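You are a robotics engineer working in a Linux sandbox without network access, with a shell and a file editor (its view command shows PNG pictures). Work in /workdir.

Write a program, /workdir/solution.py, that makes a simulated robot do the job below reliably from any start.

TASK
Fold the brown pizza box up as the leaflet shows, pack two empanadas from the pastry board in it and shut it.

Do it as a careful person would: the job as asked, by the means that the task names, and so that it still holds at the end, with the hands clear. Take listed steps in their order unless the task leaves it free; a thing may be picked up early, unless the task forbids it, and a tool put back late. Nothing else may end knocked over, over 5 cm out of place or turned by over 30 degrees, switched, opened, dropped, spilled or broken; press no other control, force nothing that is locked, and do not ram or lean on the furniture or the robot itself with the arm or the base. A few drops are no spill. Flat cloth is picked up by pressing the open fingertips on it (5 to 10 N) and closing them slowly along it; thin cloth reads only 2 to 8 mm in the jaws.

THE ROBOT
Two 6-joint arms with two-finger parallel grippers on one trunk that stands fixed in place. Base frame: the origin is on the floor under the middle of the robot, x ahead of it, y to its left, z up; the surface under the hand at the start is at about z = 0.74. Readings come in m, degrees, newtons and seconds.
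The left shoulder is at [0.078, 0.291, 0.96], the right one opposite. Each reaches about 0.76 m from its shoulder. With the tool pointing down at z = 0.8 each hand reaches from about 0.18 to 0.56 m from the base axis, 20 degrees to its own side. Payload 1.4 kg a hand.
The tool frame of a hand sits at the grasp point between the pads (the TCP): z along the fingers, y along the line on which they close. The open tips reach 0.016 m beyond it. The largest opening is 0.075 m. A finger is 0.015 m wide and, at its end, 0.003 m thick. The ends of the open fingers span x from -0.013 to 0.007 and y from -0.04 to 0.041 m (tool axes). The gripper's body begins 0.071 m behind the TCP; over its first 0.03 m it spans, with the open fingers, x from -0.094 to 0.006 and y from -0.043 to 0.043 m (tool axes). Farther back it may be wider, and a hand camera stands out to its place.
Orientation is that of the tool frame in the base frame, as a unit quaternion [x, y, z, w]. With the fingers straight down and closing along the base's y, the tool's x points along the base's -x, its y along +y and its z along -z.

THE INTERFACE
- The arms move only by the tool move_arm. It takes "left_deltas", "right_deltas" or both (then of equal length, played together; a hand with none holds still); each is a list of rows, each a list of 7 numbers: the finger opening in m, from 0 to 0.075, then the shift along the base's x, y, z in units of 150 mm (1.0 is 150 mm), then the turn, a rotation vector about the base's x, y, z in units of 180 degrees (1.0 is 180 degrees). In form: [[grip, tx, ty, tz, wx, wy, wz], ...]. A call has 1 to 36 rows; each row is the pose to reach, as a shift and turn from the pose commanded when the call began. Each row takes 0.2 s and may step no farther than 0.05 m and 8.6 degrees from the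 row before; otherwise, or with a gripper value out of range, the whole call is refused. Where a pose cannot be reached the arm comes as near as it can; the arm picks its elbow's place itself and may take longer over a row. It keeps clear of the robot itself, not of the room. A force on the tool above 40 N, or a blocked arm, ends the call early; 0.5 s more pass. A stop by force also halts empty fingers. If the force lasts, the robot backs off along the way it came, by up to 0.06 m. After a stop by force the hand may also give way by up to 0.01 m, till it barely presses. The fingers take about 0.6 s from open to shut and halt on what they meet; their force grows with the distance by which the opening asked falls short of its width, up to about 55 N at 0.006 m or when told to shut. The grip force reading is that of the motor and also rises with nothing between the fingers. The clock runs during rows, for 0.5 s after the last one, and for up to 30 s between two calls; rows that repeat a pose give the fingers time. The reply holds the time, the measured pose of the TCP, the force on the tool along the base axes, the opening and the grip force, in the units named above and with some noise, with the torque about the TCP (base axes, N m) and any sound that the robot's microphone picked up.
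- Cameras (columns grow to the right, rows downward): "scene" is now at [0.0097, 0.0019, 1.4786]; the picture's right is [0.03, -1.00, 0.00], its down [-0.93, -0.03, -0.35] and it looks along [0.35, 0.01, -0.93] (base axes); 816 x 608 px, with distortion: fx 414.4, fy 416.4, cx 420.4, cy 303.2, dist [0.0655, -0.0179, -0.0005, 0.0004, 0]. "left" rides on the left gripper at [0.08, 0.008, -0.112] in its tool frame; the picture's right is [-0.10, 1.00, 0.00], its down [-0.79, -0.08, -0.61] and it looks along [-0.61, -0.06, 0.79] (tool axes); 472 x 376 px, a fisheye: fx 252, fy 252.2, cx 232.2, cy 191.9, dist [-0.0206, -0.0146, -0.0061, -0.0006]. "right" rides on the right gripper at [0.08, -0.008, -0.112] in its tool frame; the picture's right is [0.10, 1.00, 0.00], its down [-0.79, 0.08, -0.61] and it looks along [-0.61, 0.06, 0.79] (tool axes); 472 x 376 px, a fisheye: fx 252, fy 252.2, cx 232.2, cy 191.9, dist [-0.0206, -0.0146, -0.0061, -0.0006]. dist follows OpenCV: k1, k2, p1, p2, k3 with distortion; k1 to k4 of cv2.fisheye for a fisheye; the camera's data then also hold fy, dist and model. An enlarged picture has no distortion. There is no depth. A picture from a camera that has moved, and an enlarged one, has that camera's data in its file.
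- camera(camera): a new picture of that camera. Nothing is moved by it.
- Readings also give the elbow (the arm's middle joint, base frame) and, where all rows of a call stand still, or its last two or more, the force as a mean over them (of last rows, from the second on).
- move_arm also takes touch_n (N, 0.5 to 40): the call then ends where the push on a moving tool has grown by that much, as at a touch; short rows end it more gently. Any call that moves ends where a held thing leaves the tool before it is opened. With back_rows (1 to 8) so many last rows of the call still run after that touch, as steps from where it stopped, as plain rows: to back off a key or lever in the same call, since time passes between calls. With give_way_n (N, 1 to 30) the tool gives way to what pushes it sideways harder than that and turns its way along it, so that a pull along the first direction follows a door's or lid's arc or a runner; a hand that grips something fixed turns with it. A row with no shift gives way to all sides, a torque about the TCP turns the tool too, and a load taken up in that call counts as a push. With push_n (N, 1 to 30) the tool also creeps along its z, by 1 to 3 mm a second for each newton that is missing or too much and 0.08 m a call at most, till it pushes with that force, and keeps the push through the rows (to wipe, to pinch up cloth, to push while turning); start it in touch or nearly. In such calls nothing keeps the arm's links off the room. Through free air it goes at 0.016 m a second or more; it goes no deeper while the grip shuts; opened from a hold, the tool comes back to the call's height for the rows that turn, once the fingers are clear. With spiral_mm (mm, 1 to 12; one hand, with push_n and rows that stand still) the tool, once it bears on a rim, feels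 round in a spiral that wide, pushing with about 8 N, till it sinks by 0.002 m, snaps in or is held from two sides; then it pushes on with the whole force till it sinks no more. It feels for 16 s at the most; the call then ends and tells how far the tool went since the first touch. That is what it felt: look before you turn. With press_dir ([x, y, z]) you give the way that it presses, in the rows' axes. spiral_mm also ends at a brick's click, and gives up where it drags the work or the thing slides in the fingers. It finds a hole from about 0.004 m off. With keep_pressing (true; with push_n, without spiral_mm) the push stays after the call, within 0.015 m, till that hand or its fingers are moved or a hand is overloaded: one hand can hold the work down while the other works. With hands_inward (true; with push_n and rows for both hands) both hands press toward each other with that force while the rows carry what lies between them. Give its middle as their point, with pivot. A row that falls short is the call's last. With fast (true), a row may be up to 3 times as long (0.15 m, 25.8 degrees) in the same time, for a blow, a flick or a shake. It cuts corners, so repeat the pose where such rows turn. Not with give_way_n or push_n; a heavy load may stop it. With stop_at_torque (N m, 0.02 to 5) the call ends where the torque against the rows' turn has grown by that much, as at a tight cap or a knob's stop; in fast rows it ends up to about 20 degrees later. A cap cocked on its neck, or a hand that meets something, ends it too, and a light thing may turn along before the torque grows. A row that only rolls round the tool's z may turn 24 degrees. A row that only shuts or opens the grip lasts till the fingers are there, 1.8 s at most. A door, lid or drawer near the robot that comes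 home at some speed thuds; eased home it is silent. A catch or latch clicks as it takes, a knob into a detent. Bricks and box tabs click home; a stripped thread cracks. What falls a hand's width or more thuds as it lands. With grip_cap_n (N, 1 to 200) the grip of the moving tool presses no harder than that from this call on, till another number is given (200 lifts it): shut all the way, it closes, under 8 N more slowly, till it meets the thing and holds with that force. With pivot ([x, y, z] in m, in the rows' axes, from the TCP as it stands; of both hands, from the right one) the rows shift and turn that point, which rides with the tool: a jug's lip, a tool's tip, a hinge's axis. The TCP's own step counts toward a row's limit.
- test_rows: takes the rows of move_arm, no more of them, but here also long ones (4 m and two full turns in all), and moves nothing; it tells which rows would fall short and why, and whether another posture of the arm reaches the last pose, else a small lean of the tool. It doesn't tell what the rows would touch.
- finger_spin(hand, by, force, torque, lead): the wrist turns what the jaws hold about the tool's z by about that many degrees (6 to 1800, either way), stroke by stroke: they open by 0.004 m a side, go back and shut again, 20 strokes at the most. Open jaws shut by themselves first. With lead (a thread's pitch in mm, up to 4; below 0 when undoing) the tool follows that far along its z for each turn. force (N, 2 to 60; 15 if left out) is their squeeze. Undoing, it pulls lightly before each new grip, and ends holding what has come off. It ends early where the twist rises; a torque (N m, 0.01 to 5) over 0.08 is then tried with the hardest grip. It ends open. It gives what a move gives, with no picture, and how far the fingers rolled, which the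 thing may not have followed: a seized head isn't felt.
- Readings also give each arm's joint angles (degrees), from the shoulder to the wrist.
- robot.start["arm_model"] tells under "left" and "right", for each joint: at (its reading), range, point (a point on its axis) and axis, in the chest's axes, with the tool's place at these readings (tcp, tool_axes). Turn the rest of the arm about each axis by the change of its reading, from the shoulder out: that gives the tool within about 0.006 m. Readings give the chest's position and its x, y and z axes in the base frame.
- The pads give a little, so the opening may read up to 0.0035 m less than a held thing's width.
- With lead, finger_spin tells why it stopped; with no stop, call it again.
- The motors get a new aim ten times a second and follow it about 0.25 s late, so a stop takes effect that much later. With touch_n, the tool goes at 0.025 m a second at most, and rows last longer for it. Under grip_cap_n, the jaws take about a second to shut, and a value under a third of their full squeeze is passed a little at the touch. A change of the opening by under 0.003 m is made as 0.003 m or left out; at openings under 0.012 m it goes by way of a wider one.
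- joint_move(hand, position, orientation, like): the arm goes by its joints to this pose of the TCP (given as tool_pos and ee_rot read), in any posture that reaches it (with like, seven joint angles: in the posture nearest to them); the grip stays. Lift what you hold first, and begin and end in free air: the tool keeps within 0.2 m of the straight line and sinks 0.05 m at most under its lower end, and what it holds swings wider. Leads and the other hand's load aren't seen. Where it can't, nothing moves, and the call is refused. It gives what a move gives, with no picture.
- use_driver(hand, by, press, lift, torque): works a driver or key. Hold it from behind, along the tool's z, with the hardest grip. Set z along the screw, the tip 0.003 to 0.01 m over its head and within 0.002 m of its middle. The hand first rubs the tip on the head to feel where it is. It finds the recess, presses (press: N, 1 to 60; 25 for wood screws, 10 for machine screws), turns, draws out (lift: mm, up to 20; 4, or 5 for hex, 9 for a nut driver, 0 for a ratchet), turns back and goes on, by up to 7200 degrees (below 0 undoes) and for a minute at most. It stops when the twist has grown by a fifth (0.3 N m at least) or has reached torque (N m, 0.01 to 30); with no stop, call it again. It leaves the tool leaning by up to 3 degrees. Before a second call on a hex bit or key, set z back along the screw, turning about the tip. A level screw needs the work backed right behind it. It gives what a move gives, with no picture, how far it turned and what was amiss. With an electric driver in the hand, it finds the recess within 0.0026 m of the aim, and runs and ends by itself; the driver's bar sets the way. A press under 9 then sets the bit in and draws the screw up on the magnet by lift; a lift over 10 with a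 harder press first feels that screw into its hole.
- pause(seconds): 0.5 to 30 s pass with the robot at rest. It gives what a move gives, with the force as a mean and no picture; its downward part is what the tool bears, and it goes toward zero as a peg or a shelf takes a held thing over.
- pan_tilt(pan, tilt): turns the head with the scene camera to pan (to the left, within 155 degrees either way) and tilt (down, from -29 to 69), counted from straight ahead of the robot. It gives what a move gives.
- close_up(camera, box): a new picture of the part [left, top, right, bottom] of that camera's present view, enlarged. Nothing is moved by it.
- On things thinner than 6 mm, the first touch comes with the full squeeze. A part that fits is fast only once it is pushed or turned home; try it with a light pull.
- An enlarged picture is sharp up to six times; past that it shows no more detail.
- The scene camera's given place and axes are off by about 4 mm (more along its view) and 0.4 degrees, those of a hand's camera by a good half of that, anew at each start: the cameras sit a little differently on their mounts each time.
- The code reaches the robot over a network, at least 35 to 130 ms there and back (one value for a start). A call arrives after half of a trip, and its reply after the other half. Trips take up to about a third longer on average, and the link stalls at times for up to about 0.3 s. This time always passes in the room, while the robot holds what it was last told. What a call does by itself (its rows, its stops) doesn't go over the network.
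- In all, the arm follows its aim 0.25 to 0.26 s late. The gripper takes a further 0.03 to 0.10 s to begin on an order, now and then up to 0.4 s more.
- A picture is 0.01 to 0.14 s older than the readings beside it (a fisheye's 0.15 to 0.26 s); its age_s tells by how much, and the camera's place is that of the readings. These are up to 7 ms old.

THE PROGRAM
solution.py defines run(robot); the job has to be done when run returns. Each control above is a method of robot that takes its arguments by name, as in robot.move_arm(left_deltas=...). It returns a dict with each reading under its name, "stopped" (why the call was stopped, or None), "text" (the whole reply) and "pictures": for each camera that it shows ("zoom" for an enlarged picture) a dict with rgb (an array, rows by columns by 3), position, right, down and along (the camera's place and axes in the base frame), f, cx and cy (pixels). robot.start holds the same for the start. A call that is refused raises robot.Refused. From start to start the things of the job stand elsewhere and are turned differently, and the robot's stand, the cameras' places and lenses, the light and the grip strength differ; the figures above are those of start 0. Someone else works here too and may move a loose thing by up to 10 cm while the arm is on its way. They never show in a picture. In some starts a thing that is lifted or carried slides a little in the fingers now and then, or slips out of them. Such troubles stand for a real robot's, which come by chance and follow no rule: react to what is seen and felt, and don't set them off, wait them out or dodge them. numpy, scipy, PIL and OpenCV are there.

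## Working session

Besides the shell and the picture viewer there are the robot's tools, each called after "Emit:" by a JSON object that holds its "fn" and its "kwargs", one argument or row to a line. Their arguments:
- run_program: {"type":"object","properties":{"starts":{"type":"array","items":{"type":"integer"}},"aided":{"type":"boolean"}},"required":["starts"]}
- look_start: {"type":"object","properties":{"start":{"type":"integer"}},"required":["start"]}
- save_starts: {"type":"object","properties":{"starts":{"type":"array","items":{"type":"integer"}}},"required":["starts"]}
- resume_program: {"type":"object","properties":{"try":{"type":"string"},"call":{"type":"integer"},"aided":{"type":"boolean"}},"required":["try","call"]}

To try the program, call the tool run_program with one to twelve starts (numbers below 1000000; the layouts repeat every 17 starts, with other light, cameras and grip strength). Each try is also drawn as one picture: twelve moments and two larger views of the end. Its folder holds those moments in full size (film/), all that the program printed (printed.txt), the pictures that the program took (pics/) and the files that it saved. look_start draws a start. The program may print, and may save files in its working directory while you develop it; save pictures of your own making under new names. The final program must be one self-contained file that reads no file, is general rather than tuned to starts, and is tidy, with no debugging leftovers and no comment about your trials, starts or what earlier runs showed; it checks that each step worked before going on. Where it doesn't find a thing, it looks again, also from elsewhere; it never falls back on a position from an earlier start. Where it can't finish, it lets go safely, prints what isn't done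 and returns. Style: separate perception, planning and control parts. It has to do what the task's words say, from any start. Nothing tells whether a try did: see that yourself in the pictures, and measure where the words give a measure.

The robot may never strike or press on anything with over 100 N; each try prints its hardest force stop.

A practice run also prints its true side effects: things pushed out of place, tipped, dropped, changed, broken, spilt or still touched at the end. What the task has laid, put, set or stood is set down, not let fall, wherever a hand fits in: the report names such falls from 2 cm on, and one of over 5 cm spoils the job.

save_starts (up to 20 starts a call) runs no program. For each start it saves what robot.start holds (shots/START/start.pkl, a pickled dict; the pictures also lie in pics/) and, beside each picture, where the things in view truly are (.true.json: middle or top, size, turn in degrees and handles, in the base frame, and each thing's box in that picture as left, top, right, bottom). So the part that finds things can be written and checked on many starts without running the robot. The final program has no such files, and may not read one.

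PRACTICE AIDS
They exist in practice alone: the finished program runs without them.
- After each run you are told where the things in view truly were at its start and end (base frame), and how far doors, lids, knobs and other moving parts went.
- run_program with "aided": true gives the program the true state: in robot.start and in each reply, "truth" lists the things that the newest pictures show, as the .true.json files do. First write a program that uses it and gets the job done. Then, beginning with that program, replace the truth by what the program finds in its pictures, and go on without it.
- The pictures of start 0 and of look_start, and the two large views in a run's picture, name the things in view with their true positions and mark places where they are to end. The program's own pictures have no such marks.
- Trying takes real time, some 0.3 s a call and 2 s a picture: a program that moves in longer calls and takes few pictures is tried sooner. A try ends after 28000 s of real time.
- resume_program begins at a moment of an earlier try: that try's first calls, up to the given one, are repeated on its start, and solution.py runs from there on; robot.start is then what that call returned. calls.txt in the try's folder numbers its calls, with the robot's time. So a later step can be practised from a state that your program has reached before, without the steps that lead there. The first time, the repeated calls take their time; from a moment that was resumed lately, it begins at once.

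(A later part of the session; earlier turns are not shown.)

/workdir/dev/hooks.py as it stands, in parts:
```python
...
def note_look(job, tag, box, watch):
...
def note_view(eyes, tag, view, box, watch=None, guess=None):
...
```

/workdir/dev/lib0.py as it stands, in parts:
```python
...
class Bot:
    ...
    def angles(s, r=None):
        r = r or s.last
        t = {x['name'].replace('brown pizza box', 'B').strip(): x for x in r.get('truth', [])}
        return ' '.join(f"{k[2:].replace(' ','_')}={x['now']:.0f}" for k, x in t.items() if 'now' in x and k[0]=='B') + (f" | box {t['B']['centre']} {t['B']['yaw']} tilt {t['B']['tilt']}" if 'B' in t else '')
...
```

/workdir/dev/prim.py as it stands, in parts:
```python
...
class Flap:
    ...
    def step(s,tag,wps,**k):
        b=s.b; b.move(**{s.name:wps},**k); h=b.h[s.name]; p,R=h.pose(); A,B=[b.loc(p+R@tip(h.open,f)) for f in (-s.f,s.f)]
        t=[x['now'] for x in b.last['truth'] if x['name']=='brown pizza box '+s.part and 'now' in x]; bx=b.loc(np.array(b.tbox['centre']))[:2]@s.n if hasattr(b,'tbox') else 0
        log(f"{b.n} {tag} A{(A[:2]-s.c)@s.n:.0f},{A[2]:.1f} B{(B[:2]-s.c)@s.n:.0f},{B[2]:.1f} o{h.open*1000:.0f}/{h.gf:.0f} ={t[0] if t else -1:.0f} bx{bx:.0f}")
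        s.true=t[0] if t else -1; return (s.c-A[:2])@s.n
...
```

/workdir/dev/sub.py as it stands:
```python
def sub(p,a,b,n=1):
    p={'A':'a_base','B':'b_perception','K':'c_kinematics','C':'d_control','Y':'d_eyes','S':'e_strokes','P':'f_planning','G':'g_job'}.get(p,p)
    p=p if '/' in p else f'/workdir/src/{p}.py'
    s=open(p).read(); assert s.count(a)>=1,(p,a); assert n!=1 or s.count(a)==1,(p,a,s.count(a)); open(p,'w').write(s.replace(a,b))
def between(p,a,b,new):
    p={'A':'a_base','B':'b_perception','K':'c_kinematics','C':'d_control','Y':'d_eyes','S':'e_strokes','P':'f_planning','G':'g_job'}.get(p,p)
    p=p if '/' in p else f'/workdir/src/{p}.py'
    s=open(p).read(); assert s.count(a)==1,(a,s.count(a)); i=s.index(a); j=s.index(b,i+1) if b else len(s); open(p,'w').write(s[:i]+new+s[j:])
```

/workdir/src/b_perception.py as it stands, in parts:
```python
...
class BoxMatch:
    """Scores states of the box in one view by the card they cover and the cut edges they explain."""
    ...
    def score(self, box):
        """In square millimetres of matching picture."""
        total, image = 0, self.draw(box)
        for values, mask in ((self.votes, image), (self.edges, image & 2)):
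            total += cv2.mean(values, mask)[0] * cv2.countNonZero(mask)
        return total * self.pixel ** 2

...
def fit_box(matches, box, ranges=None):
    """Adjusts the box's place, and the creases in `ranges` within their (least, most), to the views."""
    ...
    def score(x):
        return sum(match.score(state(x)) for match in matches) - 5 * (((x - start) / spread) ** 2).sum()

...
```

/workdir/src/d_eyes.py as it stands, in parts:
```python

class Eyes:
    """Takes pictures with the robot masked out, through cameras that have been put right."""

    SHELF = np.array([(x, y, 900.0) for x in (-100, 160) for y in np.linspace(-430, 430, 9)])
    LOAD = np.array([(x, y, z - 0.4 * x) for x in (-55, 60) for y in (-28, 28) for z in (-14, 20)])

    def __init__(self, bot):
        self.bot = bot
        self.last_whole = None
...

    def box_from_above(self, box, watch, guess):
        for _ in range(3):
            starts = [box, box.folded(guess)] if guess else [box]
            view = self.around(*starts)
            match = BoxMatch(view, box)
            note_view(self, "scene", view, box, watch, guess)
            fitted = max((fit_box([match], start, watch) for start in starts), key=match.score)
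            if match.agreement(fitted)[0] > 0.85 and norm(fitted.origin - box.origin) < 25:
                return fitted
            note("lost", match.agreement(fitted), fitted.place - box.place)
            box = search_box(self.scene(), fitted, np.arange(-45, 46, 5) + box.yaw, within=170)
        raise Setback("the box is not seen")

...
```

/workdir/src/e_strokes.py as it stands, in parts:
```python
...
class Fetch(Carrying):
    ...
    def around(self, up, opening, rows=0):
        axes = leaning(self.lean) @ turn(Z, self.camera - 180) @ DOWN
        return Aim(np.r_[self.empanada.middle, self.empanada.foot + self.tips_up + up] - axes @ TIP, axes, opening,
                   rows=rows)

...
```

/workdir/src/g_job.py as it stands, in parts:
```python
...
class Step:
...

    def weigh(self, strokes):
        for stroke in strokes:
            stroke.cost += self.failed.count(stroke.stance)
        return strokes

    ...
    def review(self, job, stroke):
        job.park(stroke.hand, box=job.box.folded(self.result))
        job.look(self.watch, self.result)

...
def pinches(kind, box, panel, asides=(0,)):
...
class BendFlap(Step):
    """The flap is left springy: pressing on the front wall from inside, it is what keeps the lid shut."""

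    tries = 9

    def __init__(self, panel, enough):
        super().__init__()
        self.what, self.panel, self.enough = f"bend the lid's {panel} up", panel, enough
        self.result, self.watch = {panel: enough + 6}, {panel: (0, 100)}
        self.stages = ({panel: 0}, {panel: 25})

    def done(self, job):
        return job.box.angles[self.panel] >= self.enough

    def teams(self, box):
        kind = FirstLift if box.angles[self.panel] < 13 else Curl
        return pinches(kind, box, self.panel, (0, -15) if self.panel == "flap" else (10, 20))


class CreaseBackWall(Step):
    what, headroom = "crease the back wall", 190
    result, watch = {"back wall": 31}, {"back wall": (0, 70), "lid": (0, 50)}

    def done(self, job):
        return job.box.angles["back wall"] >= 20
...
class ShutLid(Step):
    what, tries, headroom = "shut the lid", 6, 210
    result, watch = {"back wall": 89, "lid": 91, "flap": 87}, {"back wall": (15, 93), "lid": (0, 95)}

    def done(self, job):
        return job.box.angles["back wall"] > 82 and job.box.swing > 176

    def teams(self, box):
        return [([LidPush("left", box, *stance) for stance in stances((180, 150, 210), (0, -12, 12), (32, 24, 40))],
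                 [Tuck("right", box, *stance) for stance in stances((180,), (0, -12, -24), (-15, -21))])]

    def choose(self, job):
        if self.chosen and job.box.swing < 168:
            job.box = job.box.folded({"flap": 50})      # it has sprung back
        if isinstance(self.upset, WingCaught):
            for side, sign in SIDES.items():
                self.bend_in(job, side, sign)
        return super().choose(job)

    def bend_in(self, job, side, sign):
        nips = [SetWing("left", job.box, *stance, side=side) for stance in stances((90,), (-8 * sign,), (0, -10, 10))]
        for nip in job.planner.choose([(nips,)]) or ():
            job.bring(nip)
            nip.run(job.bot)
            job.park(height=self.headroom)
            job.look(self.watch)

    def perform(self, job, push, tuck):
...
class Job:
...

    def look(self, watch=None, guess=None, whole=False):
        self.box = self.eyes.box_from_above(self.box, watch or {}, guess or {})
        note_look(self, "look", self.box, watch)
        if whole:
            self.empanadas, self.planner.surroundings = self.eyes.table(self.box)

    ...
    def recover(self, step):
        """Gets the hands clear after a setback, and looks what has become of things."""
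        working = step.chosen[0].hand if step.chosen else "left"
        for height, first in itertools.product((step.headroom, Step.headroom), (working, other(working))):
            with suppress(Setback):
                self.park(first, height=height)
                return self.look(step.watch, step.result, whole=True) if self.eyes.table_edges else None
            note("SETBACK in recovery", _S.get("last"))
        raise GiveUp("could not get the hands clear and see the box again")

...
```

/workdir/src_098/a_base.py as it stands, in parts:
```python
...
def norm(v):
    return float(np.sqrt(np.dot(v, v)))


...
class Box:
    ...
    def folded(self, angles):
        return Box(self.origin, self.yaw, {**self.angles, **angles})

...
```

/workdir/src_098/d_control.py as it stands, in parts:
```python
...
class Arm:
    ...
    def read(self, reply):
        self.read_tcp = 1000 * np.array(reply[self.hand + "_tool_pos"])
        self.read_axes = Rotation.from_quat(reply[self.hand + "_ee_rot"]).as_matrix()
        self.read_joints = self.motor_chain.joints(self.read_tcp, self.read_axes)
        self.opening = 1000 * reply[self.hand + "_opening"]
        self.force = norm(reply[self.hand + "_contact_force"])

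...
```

```bash
cd /workdir && sed -n '/def take_bearings/,/^class Sweep/p' src/e_strokes.py; sed -n '/STEP bend the lid.s far wing/,/STEP bend the lid.s near/p' runs/098_start85/log.txt | grep -v STEP | cut -c1-130 | head -75
```

```text
    def take_bearings(self, bot, angle):
        """With the edge between the fingers: the true inset."""
        inset = bot.arms[self.hand].opening + 0.7 - self.underside(0, angle, self.length)[0]
        self.slid += inset + self.felt(bot, -self.outward)[0]
        return inset


class FirstLift(Pinch):
    """Takes a flat flap by its edge and rolls the hand, so that the flap stays a little off the table."""

    PRESS, SPAN = 27, 64

    def keys(self):
        inset = 69 - self.length
        return [self.pressing(inset, 70, 0, WIDEST), self.pressing(inset - 11, CARD, -3, WIDEST, force=self.PRESS),
                self.pressing(inset - 11, CARD, 26, WIDEST, force=self.PRESS)]

    def run(self, bot):
        inset, span = 69 - self.length, self.SPAN
        self.go(bot, self.pressing(inset, 10 + self.length * cos_sin(self.angle)[1], -2.5, WIDEST))
        bot.settle(self.hand, 2)
        # Pressing lightly, the inner finger draws the card up to the outer one, which stands on the table.
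        self.go(bot, self.pressing(inset, CARD, -2.5, WIDEST, 2), self.pressing(inset, CARD, -2.5, WIDEST, 3, 12, share=5),
                self.pressing(inset - WIDEST + span, CARD, -2.7, span, 3, 12, share=5))
        inset, press = self.take_bearings(bot, self.angle), self.bearable(bot, self.PRESS)
        self.go(bot, self.pressing(inset, CARD, -2.7, span, 4, press, share=5),
                self.pressing(inset, CARD, -2.7, span, 5, press, SHUT, 5), self.pressing(inset, CARD, -1, span, 2, press, SHUT),
                cap=8)
        if bot.arms[self.hand].opening < self.length + 5:
            raise Setback("the fingers missed the edge")
        inset, aims = self.take_bearings(bot, self.angle), []
        top = max(angle for angle in range(20, 51) if self.roll_for(inset, angle) <= 26)
        for angle in np.linspace(3, top, 6):
            roll = self.roll_for(inset, angle)
            aims.append(self.pressing(inset, CARD, roll, self.opening_for(inset, angle, roll), 1, press - roll / 9, SHUT))
        self.go(bot, *aims, cap=0.85 * press)
        self.go(bot, self.pressing(inset, CARD, roll, WIDEST, 3, 16),
                self.pressing(inset, CARD, 0.6 * roll, WIDEST, 2, 10), self.pressing(inset, 9, 0.3 * roll, WIDEST, 2),
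                self.pressing(inset, 70, 0, WIDEST), cap=NO_CAP)


class Curl(Pinch):
    """Bends a lifted flap further; a wing is then laid right over, so that it stays square."""

    PRESS = 26

    @property
    def inset(self):
        return min(42, 68 - self.underside(0, self.angle, self.length)[0])

    def keys(self):
        return [self.pressing(self.inset, 70, 0, WIDEST),
                *(self.pressing(self.inset, CARD, roll, WIDEST, force=self.PRESS) for roll in (-2, 25))]

    def run(self, bot):
        inset, edge = self.inset, self.underside(0, self.angle, self.length)[1]
        self.go(bot, self.pressing(inset, edge + 14, -2, WIDEST))
        bot.settle(self.hand)
        self.go(bot, *(self.pressing(inset, z, -2, WIDEST, rows, force)
                       for z, rows, force in ((8, 4, 0), (1, 2, 0), (1, 2, 2), (CARD, 2, 12))))
        press = self.bearable(bot, self.PRESS)
        self.go(bot, self.pressing(inset, CARD, -2, WIDEST, 2, press))
        if self.angle < 60:
            self.go(bot, self.pressing(inset, CARD, -2, WIDEST, 1, press, 50),
                    self.pressing(inset, CARD, 0, 69, 7, press, 50), cap=5)
            inset = self.take_bearings(bot, self.angle + 6)
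            top, aims = max(angle for angle in range(10, 97) if self.roll_for(inset, angle, edge + 1) < 25), []
            for angle in np.linspace(self.angle + 6, top, 7)[1:]:
                roll = self.roll_for(inset, angle, edge + 1)
                opening = self.opening_for(inset, angle, roll)
                aims.append(self.pressing(inset, CARD, roll, opening, 2, press, opening - 4))
            self.go(bot, *aims, cap=7)
            if top < 82 or self.panel == "flap":
                self.go(bot, self.pressing(inset, CARD, roll, 72, 3, press),
                        self.pressing(inset, CARD, 10, WIDEST, 2, press / 2), self.pressing(inset, 12, 0, WIDEST, 2),
                        self.pressing(inset, 75, 0, WIDEST), cap=NO_CAP)
                return
        else:
            self.go(bot, self.pressing(inset, CARD, 22, 62, 5, press))
        self.lay_over(bot, inset, press)

    def lay_over(self, bot, inset, press):
        aims = []
        for angle in (110, 125, 140, 155, 176):
            x, z = self.underside(inset, angle, 21)
            roll = min(22, np.degrees(atan2(z, x)))
            opening = self.opening_for(inset, angle, roll)
            aims.append(self.pressing(inset, CARD, roll, opening, 3, press))
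        self.go(bot, *aims, cap=10)
        aims = []
        for angle in (160, 135, 120, 105, 90, 72):      # let back gently, or it springs too far
            x, z = self.underside(0, angle, 25 if aims else 21)
            aims.append(self.across(x, z + CARD, opening=34 if aims else opening, finger=self.outward, rows=3,
                                    tilt=-5 * self.outward))
        self.go(bot, *aims)
        self.rise(bot, 55, cap=NO_CAP)


class Sweep(FlapStroke):
681 1009s LOOK [318.1 205.   25.8]  err[ 5.1  8.  -0.2]
682 1009s empanadas [(([ 374., -174.]), (754.0), 226), (([ 301., -116.]), (754.0), 238)] TRUE [(([ 296., -126.,  769.]), 59), (([ 
682 1009s relocation (Tow(right, 180, [-22.   0.]),) [385.  90.  -5.] spare 1 serves 9 of 9
685 1016s GLANCE RIGHT [314.9 204.8  25.2]  err[ 1.9  7.8 -0.8]
687 1018s    Tow r tip [  0.  -73.8  21.6] goal [  0 -73  24] F [0 0 0] R3 o30  |313,197,26
689 1022s    Tow r tip [ -2.4 -74.2  16.7] goal [  0 -73  24] F [0 0 0] R3 o9 IW=94 |313,198,25
691 1025s    Tow r tip [ -24.7 -197.6   21.6] goal [ -22 -197   24] F [0 0 0] R9 o9 BW=-1 |383,81,-4
693 1027s    Tow r tip [ -24.  -198.4   84. ] goal [ -22 -197   85] F [0 0 0] R4 o30  |384,81,-5
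696 1031s LOOK [388.   89.5  -4.8]  err[4.  8.5 0.2]
697 1031s empanadas [(([ 374., -174.]), (754.0), 226), (([ 300., -117.]), (754.0), 236)] TRUE [(([ 296., -126.,  769.]), 59), (([ 
697 1031s strokes (FirstLift(left, 90, [0. 0.]),)
700 1036s GLANCE LEFT [387.6  89.5  -5.2]  err[ 3.6  8.5 -0.2]
702 1038s    FirstLift l tip [ 80.5 197.8   6.7] goal [ 80 200   8] F [0 0 0] R8 o75  |384,81,-5
706 1041s    FirstLift l tip [ 84.1 200.1   1.4] goal [ 86 200   1] F [  0   0 -12] R16 o64  |385,81,-5
708 1049s    FirstLift l tip [ 87.4 198.6   3.8] goal [ 84 200   2] F [  0   0 -26] R22 o62 FW=3 |385,81,-5
710 1051s    FirstLift l tip [ 72.3 198.   12.1] goal [ 82 200  15] F [  0   0 -23] R18 o37 FW=4 |385,81,-5
712 1054s    FirstLift l tip [ 94.7 202.   71.3] goal [ 94 200  70] F [0 0 0] R9 o75  |385,81,-5
715 1059s LOOK [390.   89.5  -5.1] FW:2/4 err[ 5.   8.5 -0.1]
715 1059s strokes (FirstLift(left, 270, [-0. -0.]),)
718 1064s GLANCE LEFT [390.3  89.7  -5.1]  err[ 5.3  8.7 -0.1]
720 1066s    FirstLift l tip [ 79.8 199.9   9.3] goal [ 80 200   9] F [0 0 0] R9 o75  |385,81,-5
722 1068s    FirstLift l tip [ 84.7 200.1   1. ] goal [ 86 200   1] F [  0   0 -12] R15 o63  |387,81,-5
724 1076s    FirstLift l tip [ 88.  201.2   3.8] goal [ 85 200   2] F [  0   0 -27] R22 o60 FW=10 |387,81,-5
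726 1078s    FirstLift l tip [ 78.9 202.3  13.2] goal [ 83 200  15] F [  0   0 -24] R19 o41 FW=13 |385,81,-4
728 1081s    FirstLift l tip [ 94.6 200.4  69.9] goal [ 95 200  70] F [0 0 0] R9 o74  |386,81,-4
731 1086s LOOK [390.   89.7  -4.5] FW:8/13 err[ 4.   8.7 -0.5]
731 1086s strokes (FirstLift(left, 270, [-0. -0.]),)
734 1092s GLANCE LEFT [394.8  87.1  -3.7]  err[8.8 6.1 0.3]
736 1093s    FirstLift l tip [ 79.8 200.6  14.4] goal [ 80 200  13] F [0 0 0] R8 o75  |386,81,-4
738 1095s    FirstLift l tip [ 83.6 201.3   1. ] goal [ 86 200   1] F [  0   0 -12] R15 o63  |386,81,-4
740 1103s    FirstLift l tip [ 86.9 202.9   3.5] goal [ 84 200   2] F [  0   0 -27] R21 o57 FW=16 |387,81,-5
742 1105s    FirstLift l tip [ 82.3 205.3  12.9] goal [ 82 200  14] F [  0   0 -24] R13 o35 FW=41 |384,81,-3
744 1108s    FirstLift l tip [ 95.9 199.6  69.7] goal [ 96 200  70] F [0 0 0] R9 o75 FW=16 |383,80,-2
747 1113s LOOK [387.4  88.8  -2.3] FW:12/16 err[ 4.4  8.8 -0.3]
747 1113s strokes (FirstLift(left, 270, [-0. -0.]),)
750 1118s GLANCE LEFT [387.4  87.3  -2.3]  err[ 4.4  7.3 -0.3]
752 1120s    FirstLift l tip [ 81.2 200.4  17.4] goal [ 80 200  16] F [0 0 0] R7 o74  |383,80,-2
758 1124s    FirstLift l tip [ 83.3 199.9   0.6] goal [ 86 200   1] F [  0   0 -12] R15 o64  |384,80,-2
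760 1132s    FirstLift l tip [ 87.8 201.6   3.8] goal [ 83 200   2] F [  0   0 -27] R22 o56 FW=20 |384,80,-2
762 1134s    FirstLift l tip [ 84.1 204.6  12.7] goal [ 83 200  14] F [  0   0 -24] R16 o30 FW=41 |380,80,0
764 1137s    FirstLift l tip [ 95.6 199.5  69.5] goal [ 97 200  70] F [0 0 0] R8 o75 FW=18 |380,80,0
767 1142s LOOK [384.6  88.   -0.1] FW:13/18! err[ 4.6  8.  -0.1]
767 1142s strokes (Curl(left, 90, [0. 0.]),)
770 1147s GLANCE LEFT [383.4  87.3  -0.8]  err[ 3.4  7.3 -0.8]
772 1148s    Curl l tip [ 78.  201.1  16.4] goal [ 81 200  18] F [0 0 0] R6 o75  |380,80,0
776 1152s    Curl l tip [ 85.4 198.    3.3] goal [ 81 200   2] F [  0   0 -12] R7 o75  |380,80,0
778 1153s    Curl l tip [ 87.  197.2   3.2] goal [ 81 200   2] F [  0   0 -26] R18 o75  |380,80,0
780 1160s    Curl l tip [ 83.5 196.9   4.8] goal [ 78 200   3] F [  0   0 -26] R21 o61 FW=24 |381,80,0
782 1163s    Curl l tip [ 77.5 195.9  15.4] goal [ 78 200  14] F [  0   0 -26] R22 o50 FW=58 |380,79,0
784 1166s    Curl l tip [ 88.1 202.5  73.6] goal [ 91 200  75] F [0 0 0] R4 o73 FW=25 |380,79,0
787 1171s LOOK [384.9  88.    0. ] FW:18/25! err[4.9 9.  0. ]
787 1171s strokes (Curl(left, 90, [0. 0.]),)
790 1176s GLANCE LEFT [385.8  88.8  -0.4]  err[ 5.8  9.8 -0.4]
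792 1177s    Curl l tip [ 79.1 201.   20.9] goal [ 80 200  21] F [0 0 0] R8 o75  |380,79,0
798 1182s    Curl l tip [ 82.4 199.6   3.2] goal [ 80 200   2] F [  0   0 -12] R9 o75  |380,79,0
800 1183s    Curl l tip [ 83.7 199.7   2.7] goal [ 80 200   2] F [  0   0 -26] R19 o75  |380,79,0
802 1190s    Curl l tip [ 81.  198.6   4.5] goal [ 77 200   3] F [  0   0 -26] R23 o61 FW=29 |381,79,0
804 1193s    Curl l tip [ 74.4 197.3  15. ] goal [ 74 200  14] F [  0   0 -26] R22 o48 FW=66 |381,79,0
806 1196s    Curl l tip [ 87.1 201.4  75.5] goal [ 88 200  75] F [0 0 0] R5 o75 FW=30 |381,79,0
809 1201s LOOK [385.4  87.5   0. ] FW:23/30! err[4.4 8.5 0. ]
809 1201s strokes (Curl(left, 90, [0. 0.]),)
812 1206s GLANCE LEFT [385.9  88.   -0.4]  err[ 4.9  9.  -0.4]
814 1207s    Curl l tip [ 77.7 200.5  22.9] goal [ 79 200  23] F [0 0 0] R8 o75  |381,79,0
818 1211s    Curl l tip [ 81.6 199.6   3. ] goal [ 79 200   2] F [  0   0 -12] R6 o75  |381,79,0
820 1212s    Curl l tip [ 82.9 199.2   2.5] goal [ 79 200   2] F [  0   0 -26] R19 o75  |381,79,0
822 1219s    Curl l tip [ 80.2 198.5   4.5] goal [ 76 200   3] F [  0   0 -26] R22 o60 FW=34 |382,79,0
824 1222s    Curl l tip [ 72.  197.1  14.5] goal [ 73 200  14] F [  0   0 -26] R22 o46 FW=75 |381,79,0
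826 1225s    Curl l tip [ 87.3 201.1  76.8] goal [ 87 200  75] F [0 0 0] R4 o74 FW=35 |381,79,0
829 1229s LOOK [385.9  87.3  -0.1] FW:48/35! err[ 4.9  8.3 -0.1]
829 1229s strokes (Curl(left, 90, [0. 0.]),)
832 1234s GLANCE LEFT [388.7  88.3  -0.2]  err[ 7.7  9.3 -0.2]
834 1236s    Curl l tip [ 72.6 200.3  37. ] goal [ 73 200  36] F [0 0 0] R8 o75  |381,79,0
836 1238s    Curl l tip [ 74.3 200.    3.2] goal [ 73 200   2] F [  0   0 -12] R7 o75  |381,79,0
838 1240s    Curl l tip [ 75.5 199.5   2.4] goal [ 73 200   2] F [  0   0 -26] R19 o75  |381,79,0
840 1246s    Curl l tip [ 72.4 198.8   4.5] goal [ 70 200   3] F [  0   0 -26] R21 o58 FW=52 |383,79,0
```

```bash
cd /workdir && for k in NW FL; do for f in runs/098_*/log.txt; do echo -n "${f:14:2} "; grep " LOOK" $f | grep -o " $k:[0-9-]*/[0-9?-]*" | tr -d '\n' | sed "s/$k://g"; echo; done; done
```

```text
70  22/21 38/38 91/92
72  16/16 33/33 90/92
73  22/22 35/36 90/90
74  22/21 34/35 90/91
76  19/20 30/30 90/90
78  20/20 34/35 94/93
79  21/21 38/39 94/94
80  20/20 37/37 93/93
82  20/21 34/34 91/92
83 
84  20/21 34/34 90/91
85  16/16 28/28 90/90
70  18/20 32/32 48/49
72  18/18 31/33 51/54
73  16/18 29/30 48/47
74  14/16 25/29 43/44 66/67
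76  12/12 28/28 46/43
78  17/19 32/30 49/48
79  17/18 31/32 48/49
80  14/14 23/26 32/36 52/51
82  17/19 31/32 51/52
83 
84  19/19 35/34 48/49
85  16/19 24/29 48/46
```

```bash
cd /workdir && cat > /tmp/e5.py <<'E'
exec(open('/workdir/dev/sub.py').read())
sub('G','''    tries = 9

''','''    tries = 12

''')
sub('G','''        return pinches(kind, box, self.panel, (0, -15) if self.panel == "flap" else (10, 20))
''','''        return pinches(kind, box, self.panel, (0, -15) if self.panel == "flap" else (10, 20))

    def review(self, job, stroke):
        """Seen from the head, the far wing looks flatter than it is."""
        super().review(job, stroke)
        if self.panel == "far wing" and job.box.angles[self.panel] < 25:
            job.box = job.box.folded({self.panel: 1.25 * job.box.angles[self.panel]})
''')
sub('G','''    def weigh(self, strokes):''','''    @property
    def outcomes(self):
        return [Outcome({}, self.watch), Outcome(self.result, self.watch)]

    def weigh(self, strokes):''')
sub('G','job.look(self.watch, self.result)','job.look(self.outcomes)')
sub('G','            job.look(self.watch)\n','            job.look(self.outcomes)\n')
sub('G','''{"back wall": (15, 93), "lid": (0, 95)}
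''','''{"back wall": (15, 93), "lid": (0, 95)}
    outcomes = [Outcome({"flap": 50}, watch), Outcome(result, {"back wall": (85, 93), "lid": (88, 95)}, credit=1000)]
''')
sub('G','''        if self.chosen and job.box.swing < 168:
            job.box = job.box.folded({"flap": 50})      # it has sprung back
''','')
sub('G','''    def look(self, watch=None, guess=None, whole=False):
        self.box = self.eyes.box_from_above(self.box, watch or {}, guess or {})
        note_look(self, "look", self.box, watch)
''','''    def look(self, outcomes=(Outcome({}, {}),), whole=False):
        self.box = self.eyes.box_from_above(self.box, outcomes)
        note_look(self, "look", self.box, outcomes[0].ranges)
''')
sub('G','self.look(step.watch, step.result, whole=True)','self.look(step.outcomes, whole=True)')
sub('Y','''    def box_from_above(self, box, watch, guess):
        for _ in range(3):
            starts = [box, box.folded(guess)] if guess else [box]
            view = self.around(*starts)
            match = BoxMatch(view, box)
            note_view(self, "scene", view, box, watch, guess)
            fitted = max((fit_box([match], start, watch) for start in starts), key=match.score)
''','''    def box_from_above(self, box, outcomes):
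        for _ in range(3):
            view = self.around(*(box.folded(outcome.angles) for outcome in outcomes))
            match = BoxMatch(view, box)
            note_view(self, "scene", view, box, outcomes[0].ranges, outcomes[-1].angles)
            fits = [(fit_box([match], box.folded(angles), ranges), credit) for angles, ranges, credit in outcomes]
            fitted, _ = max(fits, key=lambda fit: match.score(fit[0]) + fit[1])
''')
sub('Y','''class Eyes:''','''class Outcome(NamedTuple):
    """A state that the box may be in."""

    angles: dict        # the creases that have changed, as they are likely to be
    ranges: dict        # the creases to measure, with their least and most angle
    credit: float = 0   # how much better another state has to match to be believed


class Eyes:''')
E
python3 /tmp/e5.py; sed -n 1,30p src/a_base.py; for s in 80 85 72 74; do echo == $s; sed -n '1,/sighting/p' runs/098_start$s/log.txt | grep "drag\|relocation\|LOOK\|STOP\|SETBACK" | cut -c1-170; done
```

```text
"""Folds a pizza box from its flat blank, packs two empanadas in it and shuts it.

Lengths are in millimetres, forces in newtons and angles in degrees; only the arms'
joints are in radians. Places on the box are (u, v, z): from the middle of its floor,
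v toward the lid, u across, z above the table. With the lid on the robot's left, the
"far" parts are at +u and the "near" ones at -u.

Parts: the box's shape, perception, the arms' kinematics, planning, control, the job.
"""
import copy
import itertools
from contextlib import suppress
from dataclasses import dataclass, field, replace
from functools import cached_property, lru_cache
from math import acos, asin, atan2, cos, sin

import cv2
import numpy as np
from scipy.optimize import least_squares
from scipy.spatial import cKDTree
from scipy.spatial.transform import Rotation

X, Y, Z = np.eye(3)
DOWN = np.diag([-1.0, 1.0, -1.0])
HANDS = ("left", "right")


class Setback(Exception):
    """An attempt has to be broken off; the step can be tried again after a look."""

== 80
6 4s LOOK [333.8 184.5  -5.7]  err[0.8 1.5 0.3]
7 4s relocation (Drag(left, 90, [ 0. 15.]), Drag(right, 270, [  0. -15.])) [370. 180.  25.] spare 1 serves 14 of 21
12 46s LOOK [334.2 184.2  -5.8]  err[1.2 1.2 0.2]
16 51s    drag [370. 180.  25.] [378.9 185.7  32.6] -2 -3 |346,173,8
18 53s    drag [362.4 175.2  18.6] [365.2 178.9  23. ] -4 -4 |343,173,5
20 55s    drag [367.6 176.8  21.2] [384.2 171.6   4.8] -3 -5 |340,170,4
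33 71s LOOK [341.  171.4   3.9]  err[ 1.   1.4 -0.1]
34 71s relocation (Drag(left, 90, [ 0. 15.]), Drag(right, 270, [  0. -15.])) [370. 180.  25.] spare 1 serves 14 of 21
39 110s LOOK [341.2 171.2   3.9]  err[ 1.2  1.2 -0.1]
43 115s    drag [370. 180.  25.] [380.6 184.1  32.3] -3 -3 |351,170,12
45 118s    drag [361.  176.5  18.8] [366.9 177.9  20.6] -4 -4 |339,175,5
47 120s    drag [365.  178.8  23.5] [367.6 179.2  24.4] -2 -3 |339,174,7
56 131s LOOK [333.8 174.    5.3]  err[0.8 1.  0.3]
57 131s relocation (Drag(left, 90, [ 0. 15.]), Drag(right, 270, [  0. -15.])) [370. 180.  25.] spare 1 serves 14 of 21
62 171s LOOK [334.1 174.    5.3]  err[1.1 1.  0.3]
66 176s    drag [370. 180.  25.] [380.9 185.8  32.4] -2 -3 |347,172,12
68 178s    drag [360.7 175.1  18.7] [365.8 177.3  21.8] -4 -4 |337,176,6
70 180s    drag [365.7 178.1  22.4] [379.3 191.1  32.1] -3 1 |336,176,6
81 194s LOOK [336.5 177.    6. ]  err[0.5 1.  0. ]
== 85
8 8s LOOK [266.5 148.9 -39. ]  err[5.5 7.9 0. ]
9 8s relocation (Drag(left, 135, [ 0. 15.]), Drag(right, 270, [ 15. -15.])) [355. 210.  15.] spare 1 serves 7 of 21
14 47s LOOK [266.2 148.7 -39.2]  err[ 5.2  7.7 -0.2]
18 53s    drag [355. 210.  15.] [371.8 210.6  28.5] -1 -12 |324,174,-7
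20 56s    drag [340.7 209.5   8.2] [367.5 209.   18. ] -2 -10 |306,192,-18
22 58s    drag [338.  210.4   8.2] [359.9 211.1  14.2] -2 -9 |303,195,-19
33 70s LOOK [307.8 202.9 -19.4]  err[ 4.8  7.9 -0.4]
34 70s relocation (Drag(left, 90, [ 0. 15.]), Drag(right, 270, [  0. -15.])) [355. 210.  15.] spare 1 serves 7 of 21
39 112s LOOK [308.8 203.1 -19.4]  err[ 5.8  8.1 -0.4]
43 117s    drag [355. 210.  15.] [368.  213.7  26.2] 2 -13 |320,195,-6
45 119s    drag [344.  206.9   8.2] [346.4 208.9  12.5] 1 -5 |312,198,-10
47 121s    drag [352.9 208.3  11.3] [352.5 210.   10.5] 2 -8 |319,199,-11
58 135s LOOK [325.4 206.5 -10.9]  err[4.4 7.5 0.1]
59 135s relocation (Drag(left, 90, [ 0. 15.]), Drag(right, 270, [  0. -15.])) [355. 210.  15.] spare 1 serves 7 of 21
64 176s LOOK [325.9 206.3 -10.9]  err[4.9 7.3 0.1]
68 181s    drag [355. 210.  15.] [372.  208.1  29.4] 2 -9 |321,197,-2
70 183s    drag [340.5 211.6   8.2] [336.  210.7   7.3] 1 -4 |309,208,-10
72 185s    drag [358.9 210.8  15.8] [374.  211.4  26. ] 1 -12 |317,206,-7
83 199s LOOK [321.8 214.   -7. ]  err[4.8 8.  0. ]
== 72
8 5s LOOK [278.8  16.9 -12.9]  err[ 4.8 -0.1  0.1]
9 5s relocation (Drag(left, 90, [ 0. 15.]), Drag(right, 270, [  0. -15.])) [355.  60.   5.] spare 1 serves 14 of 21
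14 28s LOOK [279.3  16.9 -12.9]  err[ 5.3 -0.1  0.1]
18 33s    drag [355.  60.   5.] [373.9  69.5  15.5] -1 -6 |332,50,-3
20 35s STOP stopped in row 10 (right hand): the force on the tool passed its limit at 40 N (the readings are from after the stop); the commanded pose is now the measured 
20 35s SETBACK move the box within reach stopped in row 10 (right hand): the force on the tool passed its limit at 40 N (the readings are from after the stop); the comman
33 49s LOOK [332.9  48.4  -5.1]  err[ 4.9 -0.6 -0.1]
34 49s relocation (Drag(left, 90, [ 0. 15.]), Drag(right, 270, [  0. -15.])) [355.  60.   5.] spare 1 serves 14 of 21
39 74s LOOK [333.2  48.4  -5.1]  err[ 5.2 -0.6 -0.1]
43 78s    drag [355.  60.   5.] [365.6  61.5  10.7] 0 -6 |344,55,1
45 80s    drag [346.   58.8   0.2] [343.9  57.7  -1.8] -1 -2 |334,56,-4
47 82s    drag [356.8  60.9   6.7] [373.5  62.6  16.2] 0 -6 |337,56,-2
56 94s LOOK [342.2  55.5  -1.8]  err[ 5.2 -0.5  0.2]
57 94s relocation (Drag(left, 90, [ 0. 15.]), Drag(right, 270, [  0. -15.])) [355.  60.   5.] spare 1 serves 14 of 21
62 118s LOOK [342.5  55.5  -1.9]  err[ 5.5 -0.5  0.1]
66 122s    drag [355.  60.   5.] [366.4  61.2  11.4] 1 -6 |344,57,2
68 125s    drag [345.3  59.   -0.4] [342.5  57.9  -1.9] -1 -3 |336,58,-3
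70 127s    drag [357.4  60.9   6.2] [374.1  62.1  15. ] 1 -6 |341,58,0
79 139s LOOK [346.5  57.8  -0.2]  err[ 5.5 -0.2 -0.2]
== 74
6 3s LOOK [464.5 103.8 -33.9]  err[ -8.5 -10.2   0.1]
7 3s relocation (Drag(left, 90, [ 0. 15.]), Drag(right, 270, [  0. -15.])) [460. 120.  15.] spare 1 serves 7 of 21
12 24s LOOK [464.5 103.2 -34.1]  err[ -8.5 -10.8  -0.1]
16 30s    drag [460. 120.  15.] [453.2 120.4  16.4] -2 0 |462,129,0
18 32s    drag [465.8 119.6  13.8] [469.5 120.9  14.3] -3 -2 |477,130,-2
20 33s    drag [456.9 118.9  14.6] [455.4 121.1  16. ] -1 0 |464,129,-1
27 44s LOOK [456.3 118.7  -0.6]  err[ -7.7 -10.3   0.4]
28 44s relocation (Drag(left, 90, [ 0. 15.]), Drag(right, 270, [  0. -15.])) [460. 120.  15.] spare 1 serves 7 of 21
33 64s LOOK [456.3 118.9  -0.6]  err[ -7.7 -10.1   0.4]
37 68s    drag [460. 120.  15.] [454.3 119.9  17.9] -1 0 |458,131,11
39 70s    drag [464.8 120.1  12.5] [475.3 125.    9.3] -4 -1 |469,133,8
41 73s    drag [451.1 115.9  17.7] [445.6 117.1  20.6] -1 2 |444,126,15
48 83s LOOK [435.6 116.1  14.8]  err[-8.4 -9.9 -0.2]
49 83s relocation (Drag(left, 90, [ 0. 15.]), Drag(right, 270, [  0. -15.])) [445. 120.  25.] spare 1 serves 7 of 21
54 103s LOOK [435.6 116.3  14.7]  err[-8.4 -9.7 -0.3]
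58 108s    drag [445. 120.  25.] [458.4 122.1  34.9] -1 8 |442,128,21
60 110s    drag [433.6 118.2  18.2] [434.  119.2  16.5] -3 1 |427,130,9
62 112s    drag [444.7 119.1  26.4] [456.3 121.3  35. ] -1 7 |428,126,16
71 123s LOOK [419.5 115.5  16.1]  err[ -7.5 -10.5   0.1]
```

```bash
cd /workdir && python3 - <<'E'
exec(open('/workdir/dev/sub.py').read())
sub('A','from math import acos, asin, atan2, cos, sin\n','from math import acos, asin, atan2, cos, sin\nfrom typing import NamedTuple\n')
E
cat > /tmp/t4.py <<'E'
import re,glob,numpy as np
num=lambda s:np.array(list(map(float,re.findall(r'-?\d+\.?\d*',s))))
def pt(p,v): a=np.radians(p[2]); return p[:2]+v*np.array([-np.sin(a),np.cos(a)])
rows=[]
for f in sorted(glob.glob('/workdir/runs/09[0-8]_*/log.txt')):
    L=open(f).read().split('\n'); first=False
    for i,l in enumerate(L):
        if 'relocation (Drag' in l: st=re.findall(r'Drag\((\w+), (\d+), \[([^\]]*)\]',l); first=True
        if ' LOOK ' in l and 'err' in l: est=num(l.split('LOOK')[1].split(']')[0]); err=num(l.split('err')[1])
        if ' drag ' in l and first:
            first=False; n=num(l.split('drag')[1]); felt,lev,true=n[3:6],n[6:8],n[8:11]
            for k,v in enumerate((98,-98)):
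                df=pt(felt,v)-pt(est,v); dc=pt(true,v)-pt(est-err,v)
                sh=np.array([78,291*(1-2*k)]); r=(pt(est,v)+pt(felt,v))/2-sh
                if np.linalg.norm(df)>45: rows.append((st[k][0],round(df@dc/(df@df),2),f[14:25],st[k][1],num(st[k][2]).tolist(),'move',df.round().tolist(),'reach',round(np.linalg.norm(r)),'lev',lev[k]))
for r in sorted(rows): print(*r)
E
python3 /tmp/t4.py
```

```text
left 0.68 096_start62 90 [0.0, 15.0] move [80.0, -33.0] reach 320 lev -1.0
left 0.69 098_start76 90 [0.0, 15.0] move [-78.0, -21.0] reach 380 lev 0.0
left 0.7 098_start73 90 [0.0, 15.0] move [-91.0, 17.0] reach 393 lev 0.0
left 0.7 098_start82 90 [0.0, 15.0] move [-61.0, -28.0] reach 379 lev -2.0
left 0.73 098_start74 90 [0.0, 15.0] move [-94.0, 30.0] reach 405 lev -2.0
left 0.74 096_start65 90 [0.0, 15.0] move [-48.0, -29.0] reach 388 lev -2.0
left 0.74 098_start85 135 [0.0, 15.0] move [-3.0, 72.0] reach 250 lev -1.0
left 0.77 098_start72 90 [0.0, 15.0] move [47.0, 52.0] reach 290 lev -1.0
left 0.82 096_start61 90 [0.0, 15.0] move [1.0, 155.0] reach 243 lev 0.0
left 0.88 098_start70 90 [0.0, 15.0] move [-74.0, 143.0] reach 390 lev -2.0
left 0.89 096_start64 90 [0.0, 15.0] move [-53.0, -27.0] reach 347 lev -1.0
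left 0.9 096_start68 135 [0.0, 15.0] move [6.0, 60.0] reach 251 lev -1.0
right 0.13 098_start85 270 [0.0, -15.0] move [113.0, 13.0] reach 498 lev -9.0
right 0.16 098_start74 270 [0.0, -15.0] move [54.0, 20.0] reach 521 lev 8.0
right 0.27 098_start80 270 [0.0, -15.0] move [85.0, 28.0] reach 491 lev -3.0
right 0.27 098_start80 270 [0.0, -15.0] move [90.0, 27.0] reach 491 lev -3.0
right 0.28 098_start85 270 [0.0, -15.0] move [135.0, 15.0] reach 488 lev -13.0
right 0.29 098_start72 270 [0.0, -15.0] move [47.0, 8.0] reach 380 lev -6.0
right 0.32 098_start80 270 [0.0, -15.0] move [107.0, 16.0] reach 489 lev -3.0
right 0.35 096_start68 270 [0.0, -15.0] move [115.0, 10.0] reach 471 lev 3.0
right 0.44 098_start72 270 [0.0, -15.0] move [59.0, 14.0] reach 372 lev -6.0
right 0.5 098_start79 270 [0.0, -15.0] move [-71.0, -45.0] reach 458 lev -1.0
right 0.51 098_start85 270 [15.0, -15.0] move [214.0, 52.0] reach 454 lev -12.0
right 0.53 098_start72 270 [0.0, -15.0] move [143.0, 54.0] reach 347 lev -6.0
right 0.58 096_start68 270 [0.0, -15.0] move [76.0, 2.0] reach 470 lev 2.0
right 0.61 098_start74 270 [0.0, -15.0] move [71.0, 4.0] reach 484 lev 0.0
right 0.62 096_start68 270 [15.0, -15.0] move [219.0, 38.0] reach 435 lev -11.0
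right 0.62 098_start76 270 [0.0, -15.0] move [64.0, 3.0] reach 496 lev -5.0
right 0.62 098_start85 270 [0.0, -15.0] move [86.0, 24.0] reach 504 lev 2.0
right 0.65 096_start63 270 [0.0, -15.0] move [102.0, 19.0] reach 480 lev -3.0
right 0.74 098_start73 270 [0.0, -15.0] move [53.0, 39.0] reach 486 lev -3.0
right 0.82 096_start61 270 [0.0, -15.0] move [19.0, 156.0] reach 437 lev -1.0
right 0.88 098_start70 270 [0.0, -15.0] move [-111.0, 126.0] reach 481 lev -2.0
right 0.92 096_start64 270 [0.0, -15.0] move [-58.0, -29.0] reach 527 lev -2.0
right 0.95 096_start62 270 [0.0, -15.0] move [-63.0, -53.0] reach 454 lev -1.0
```

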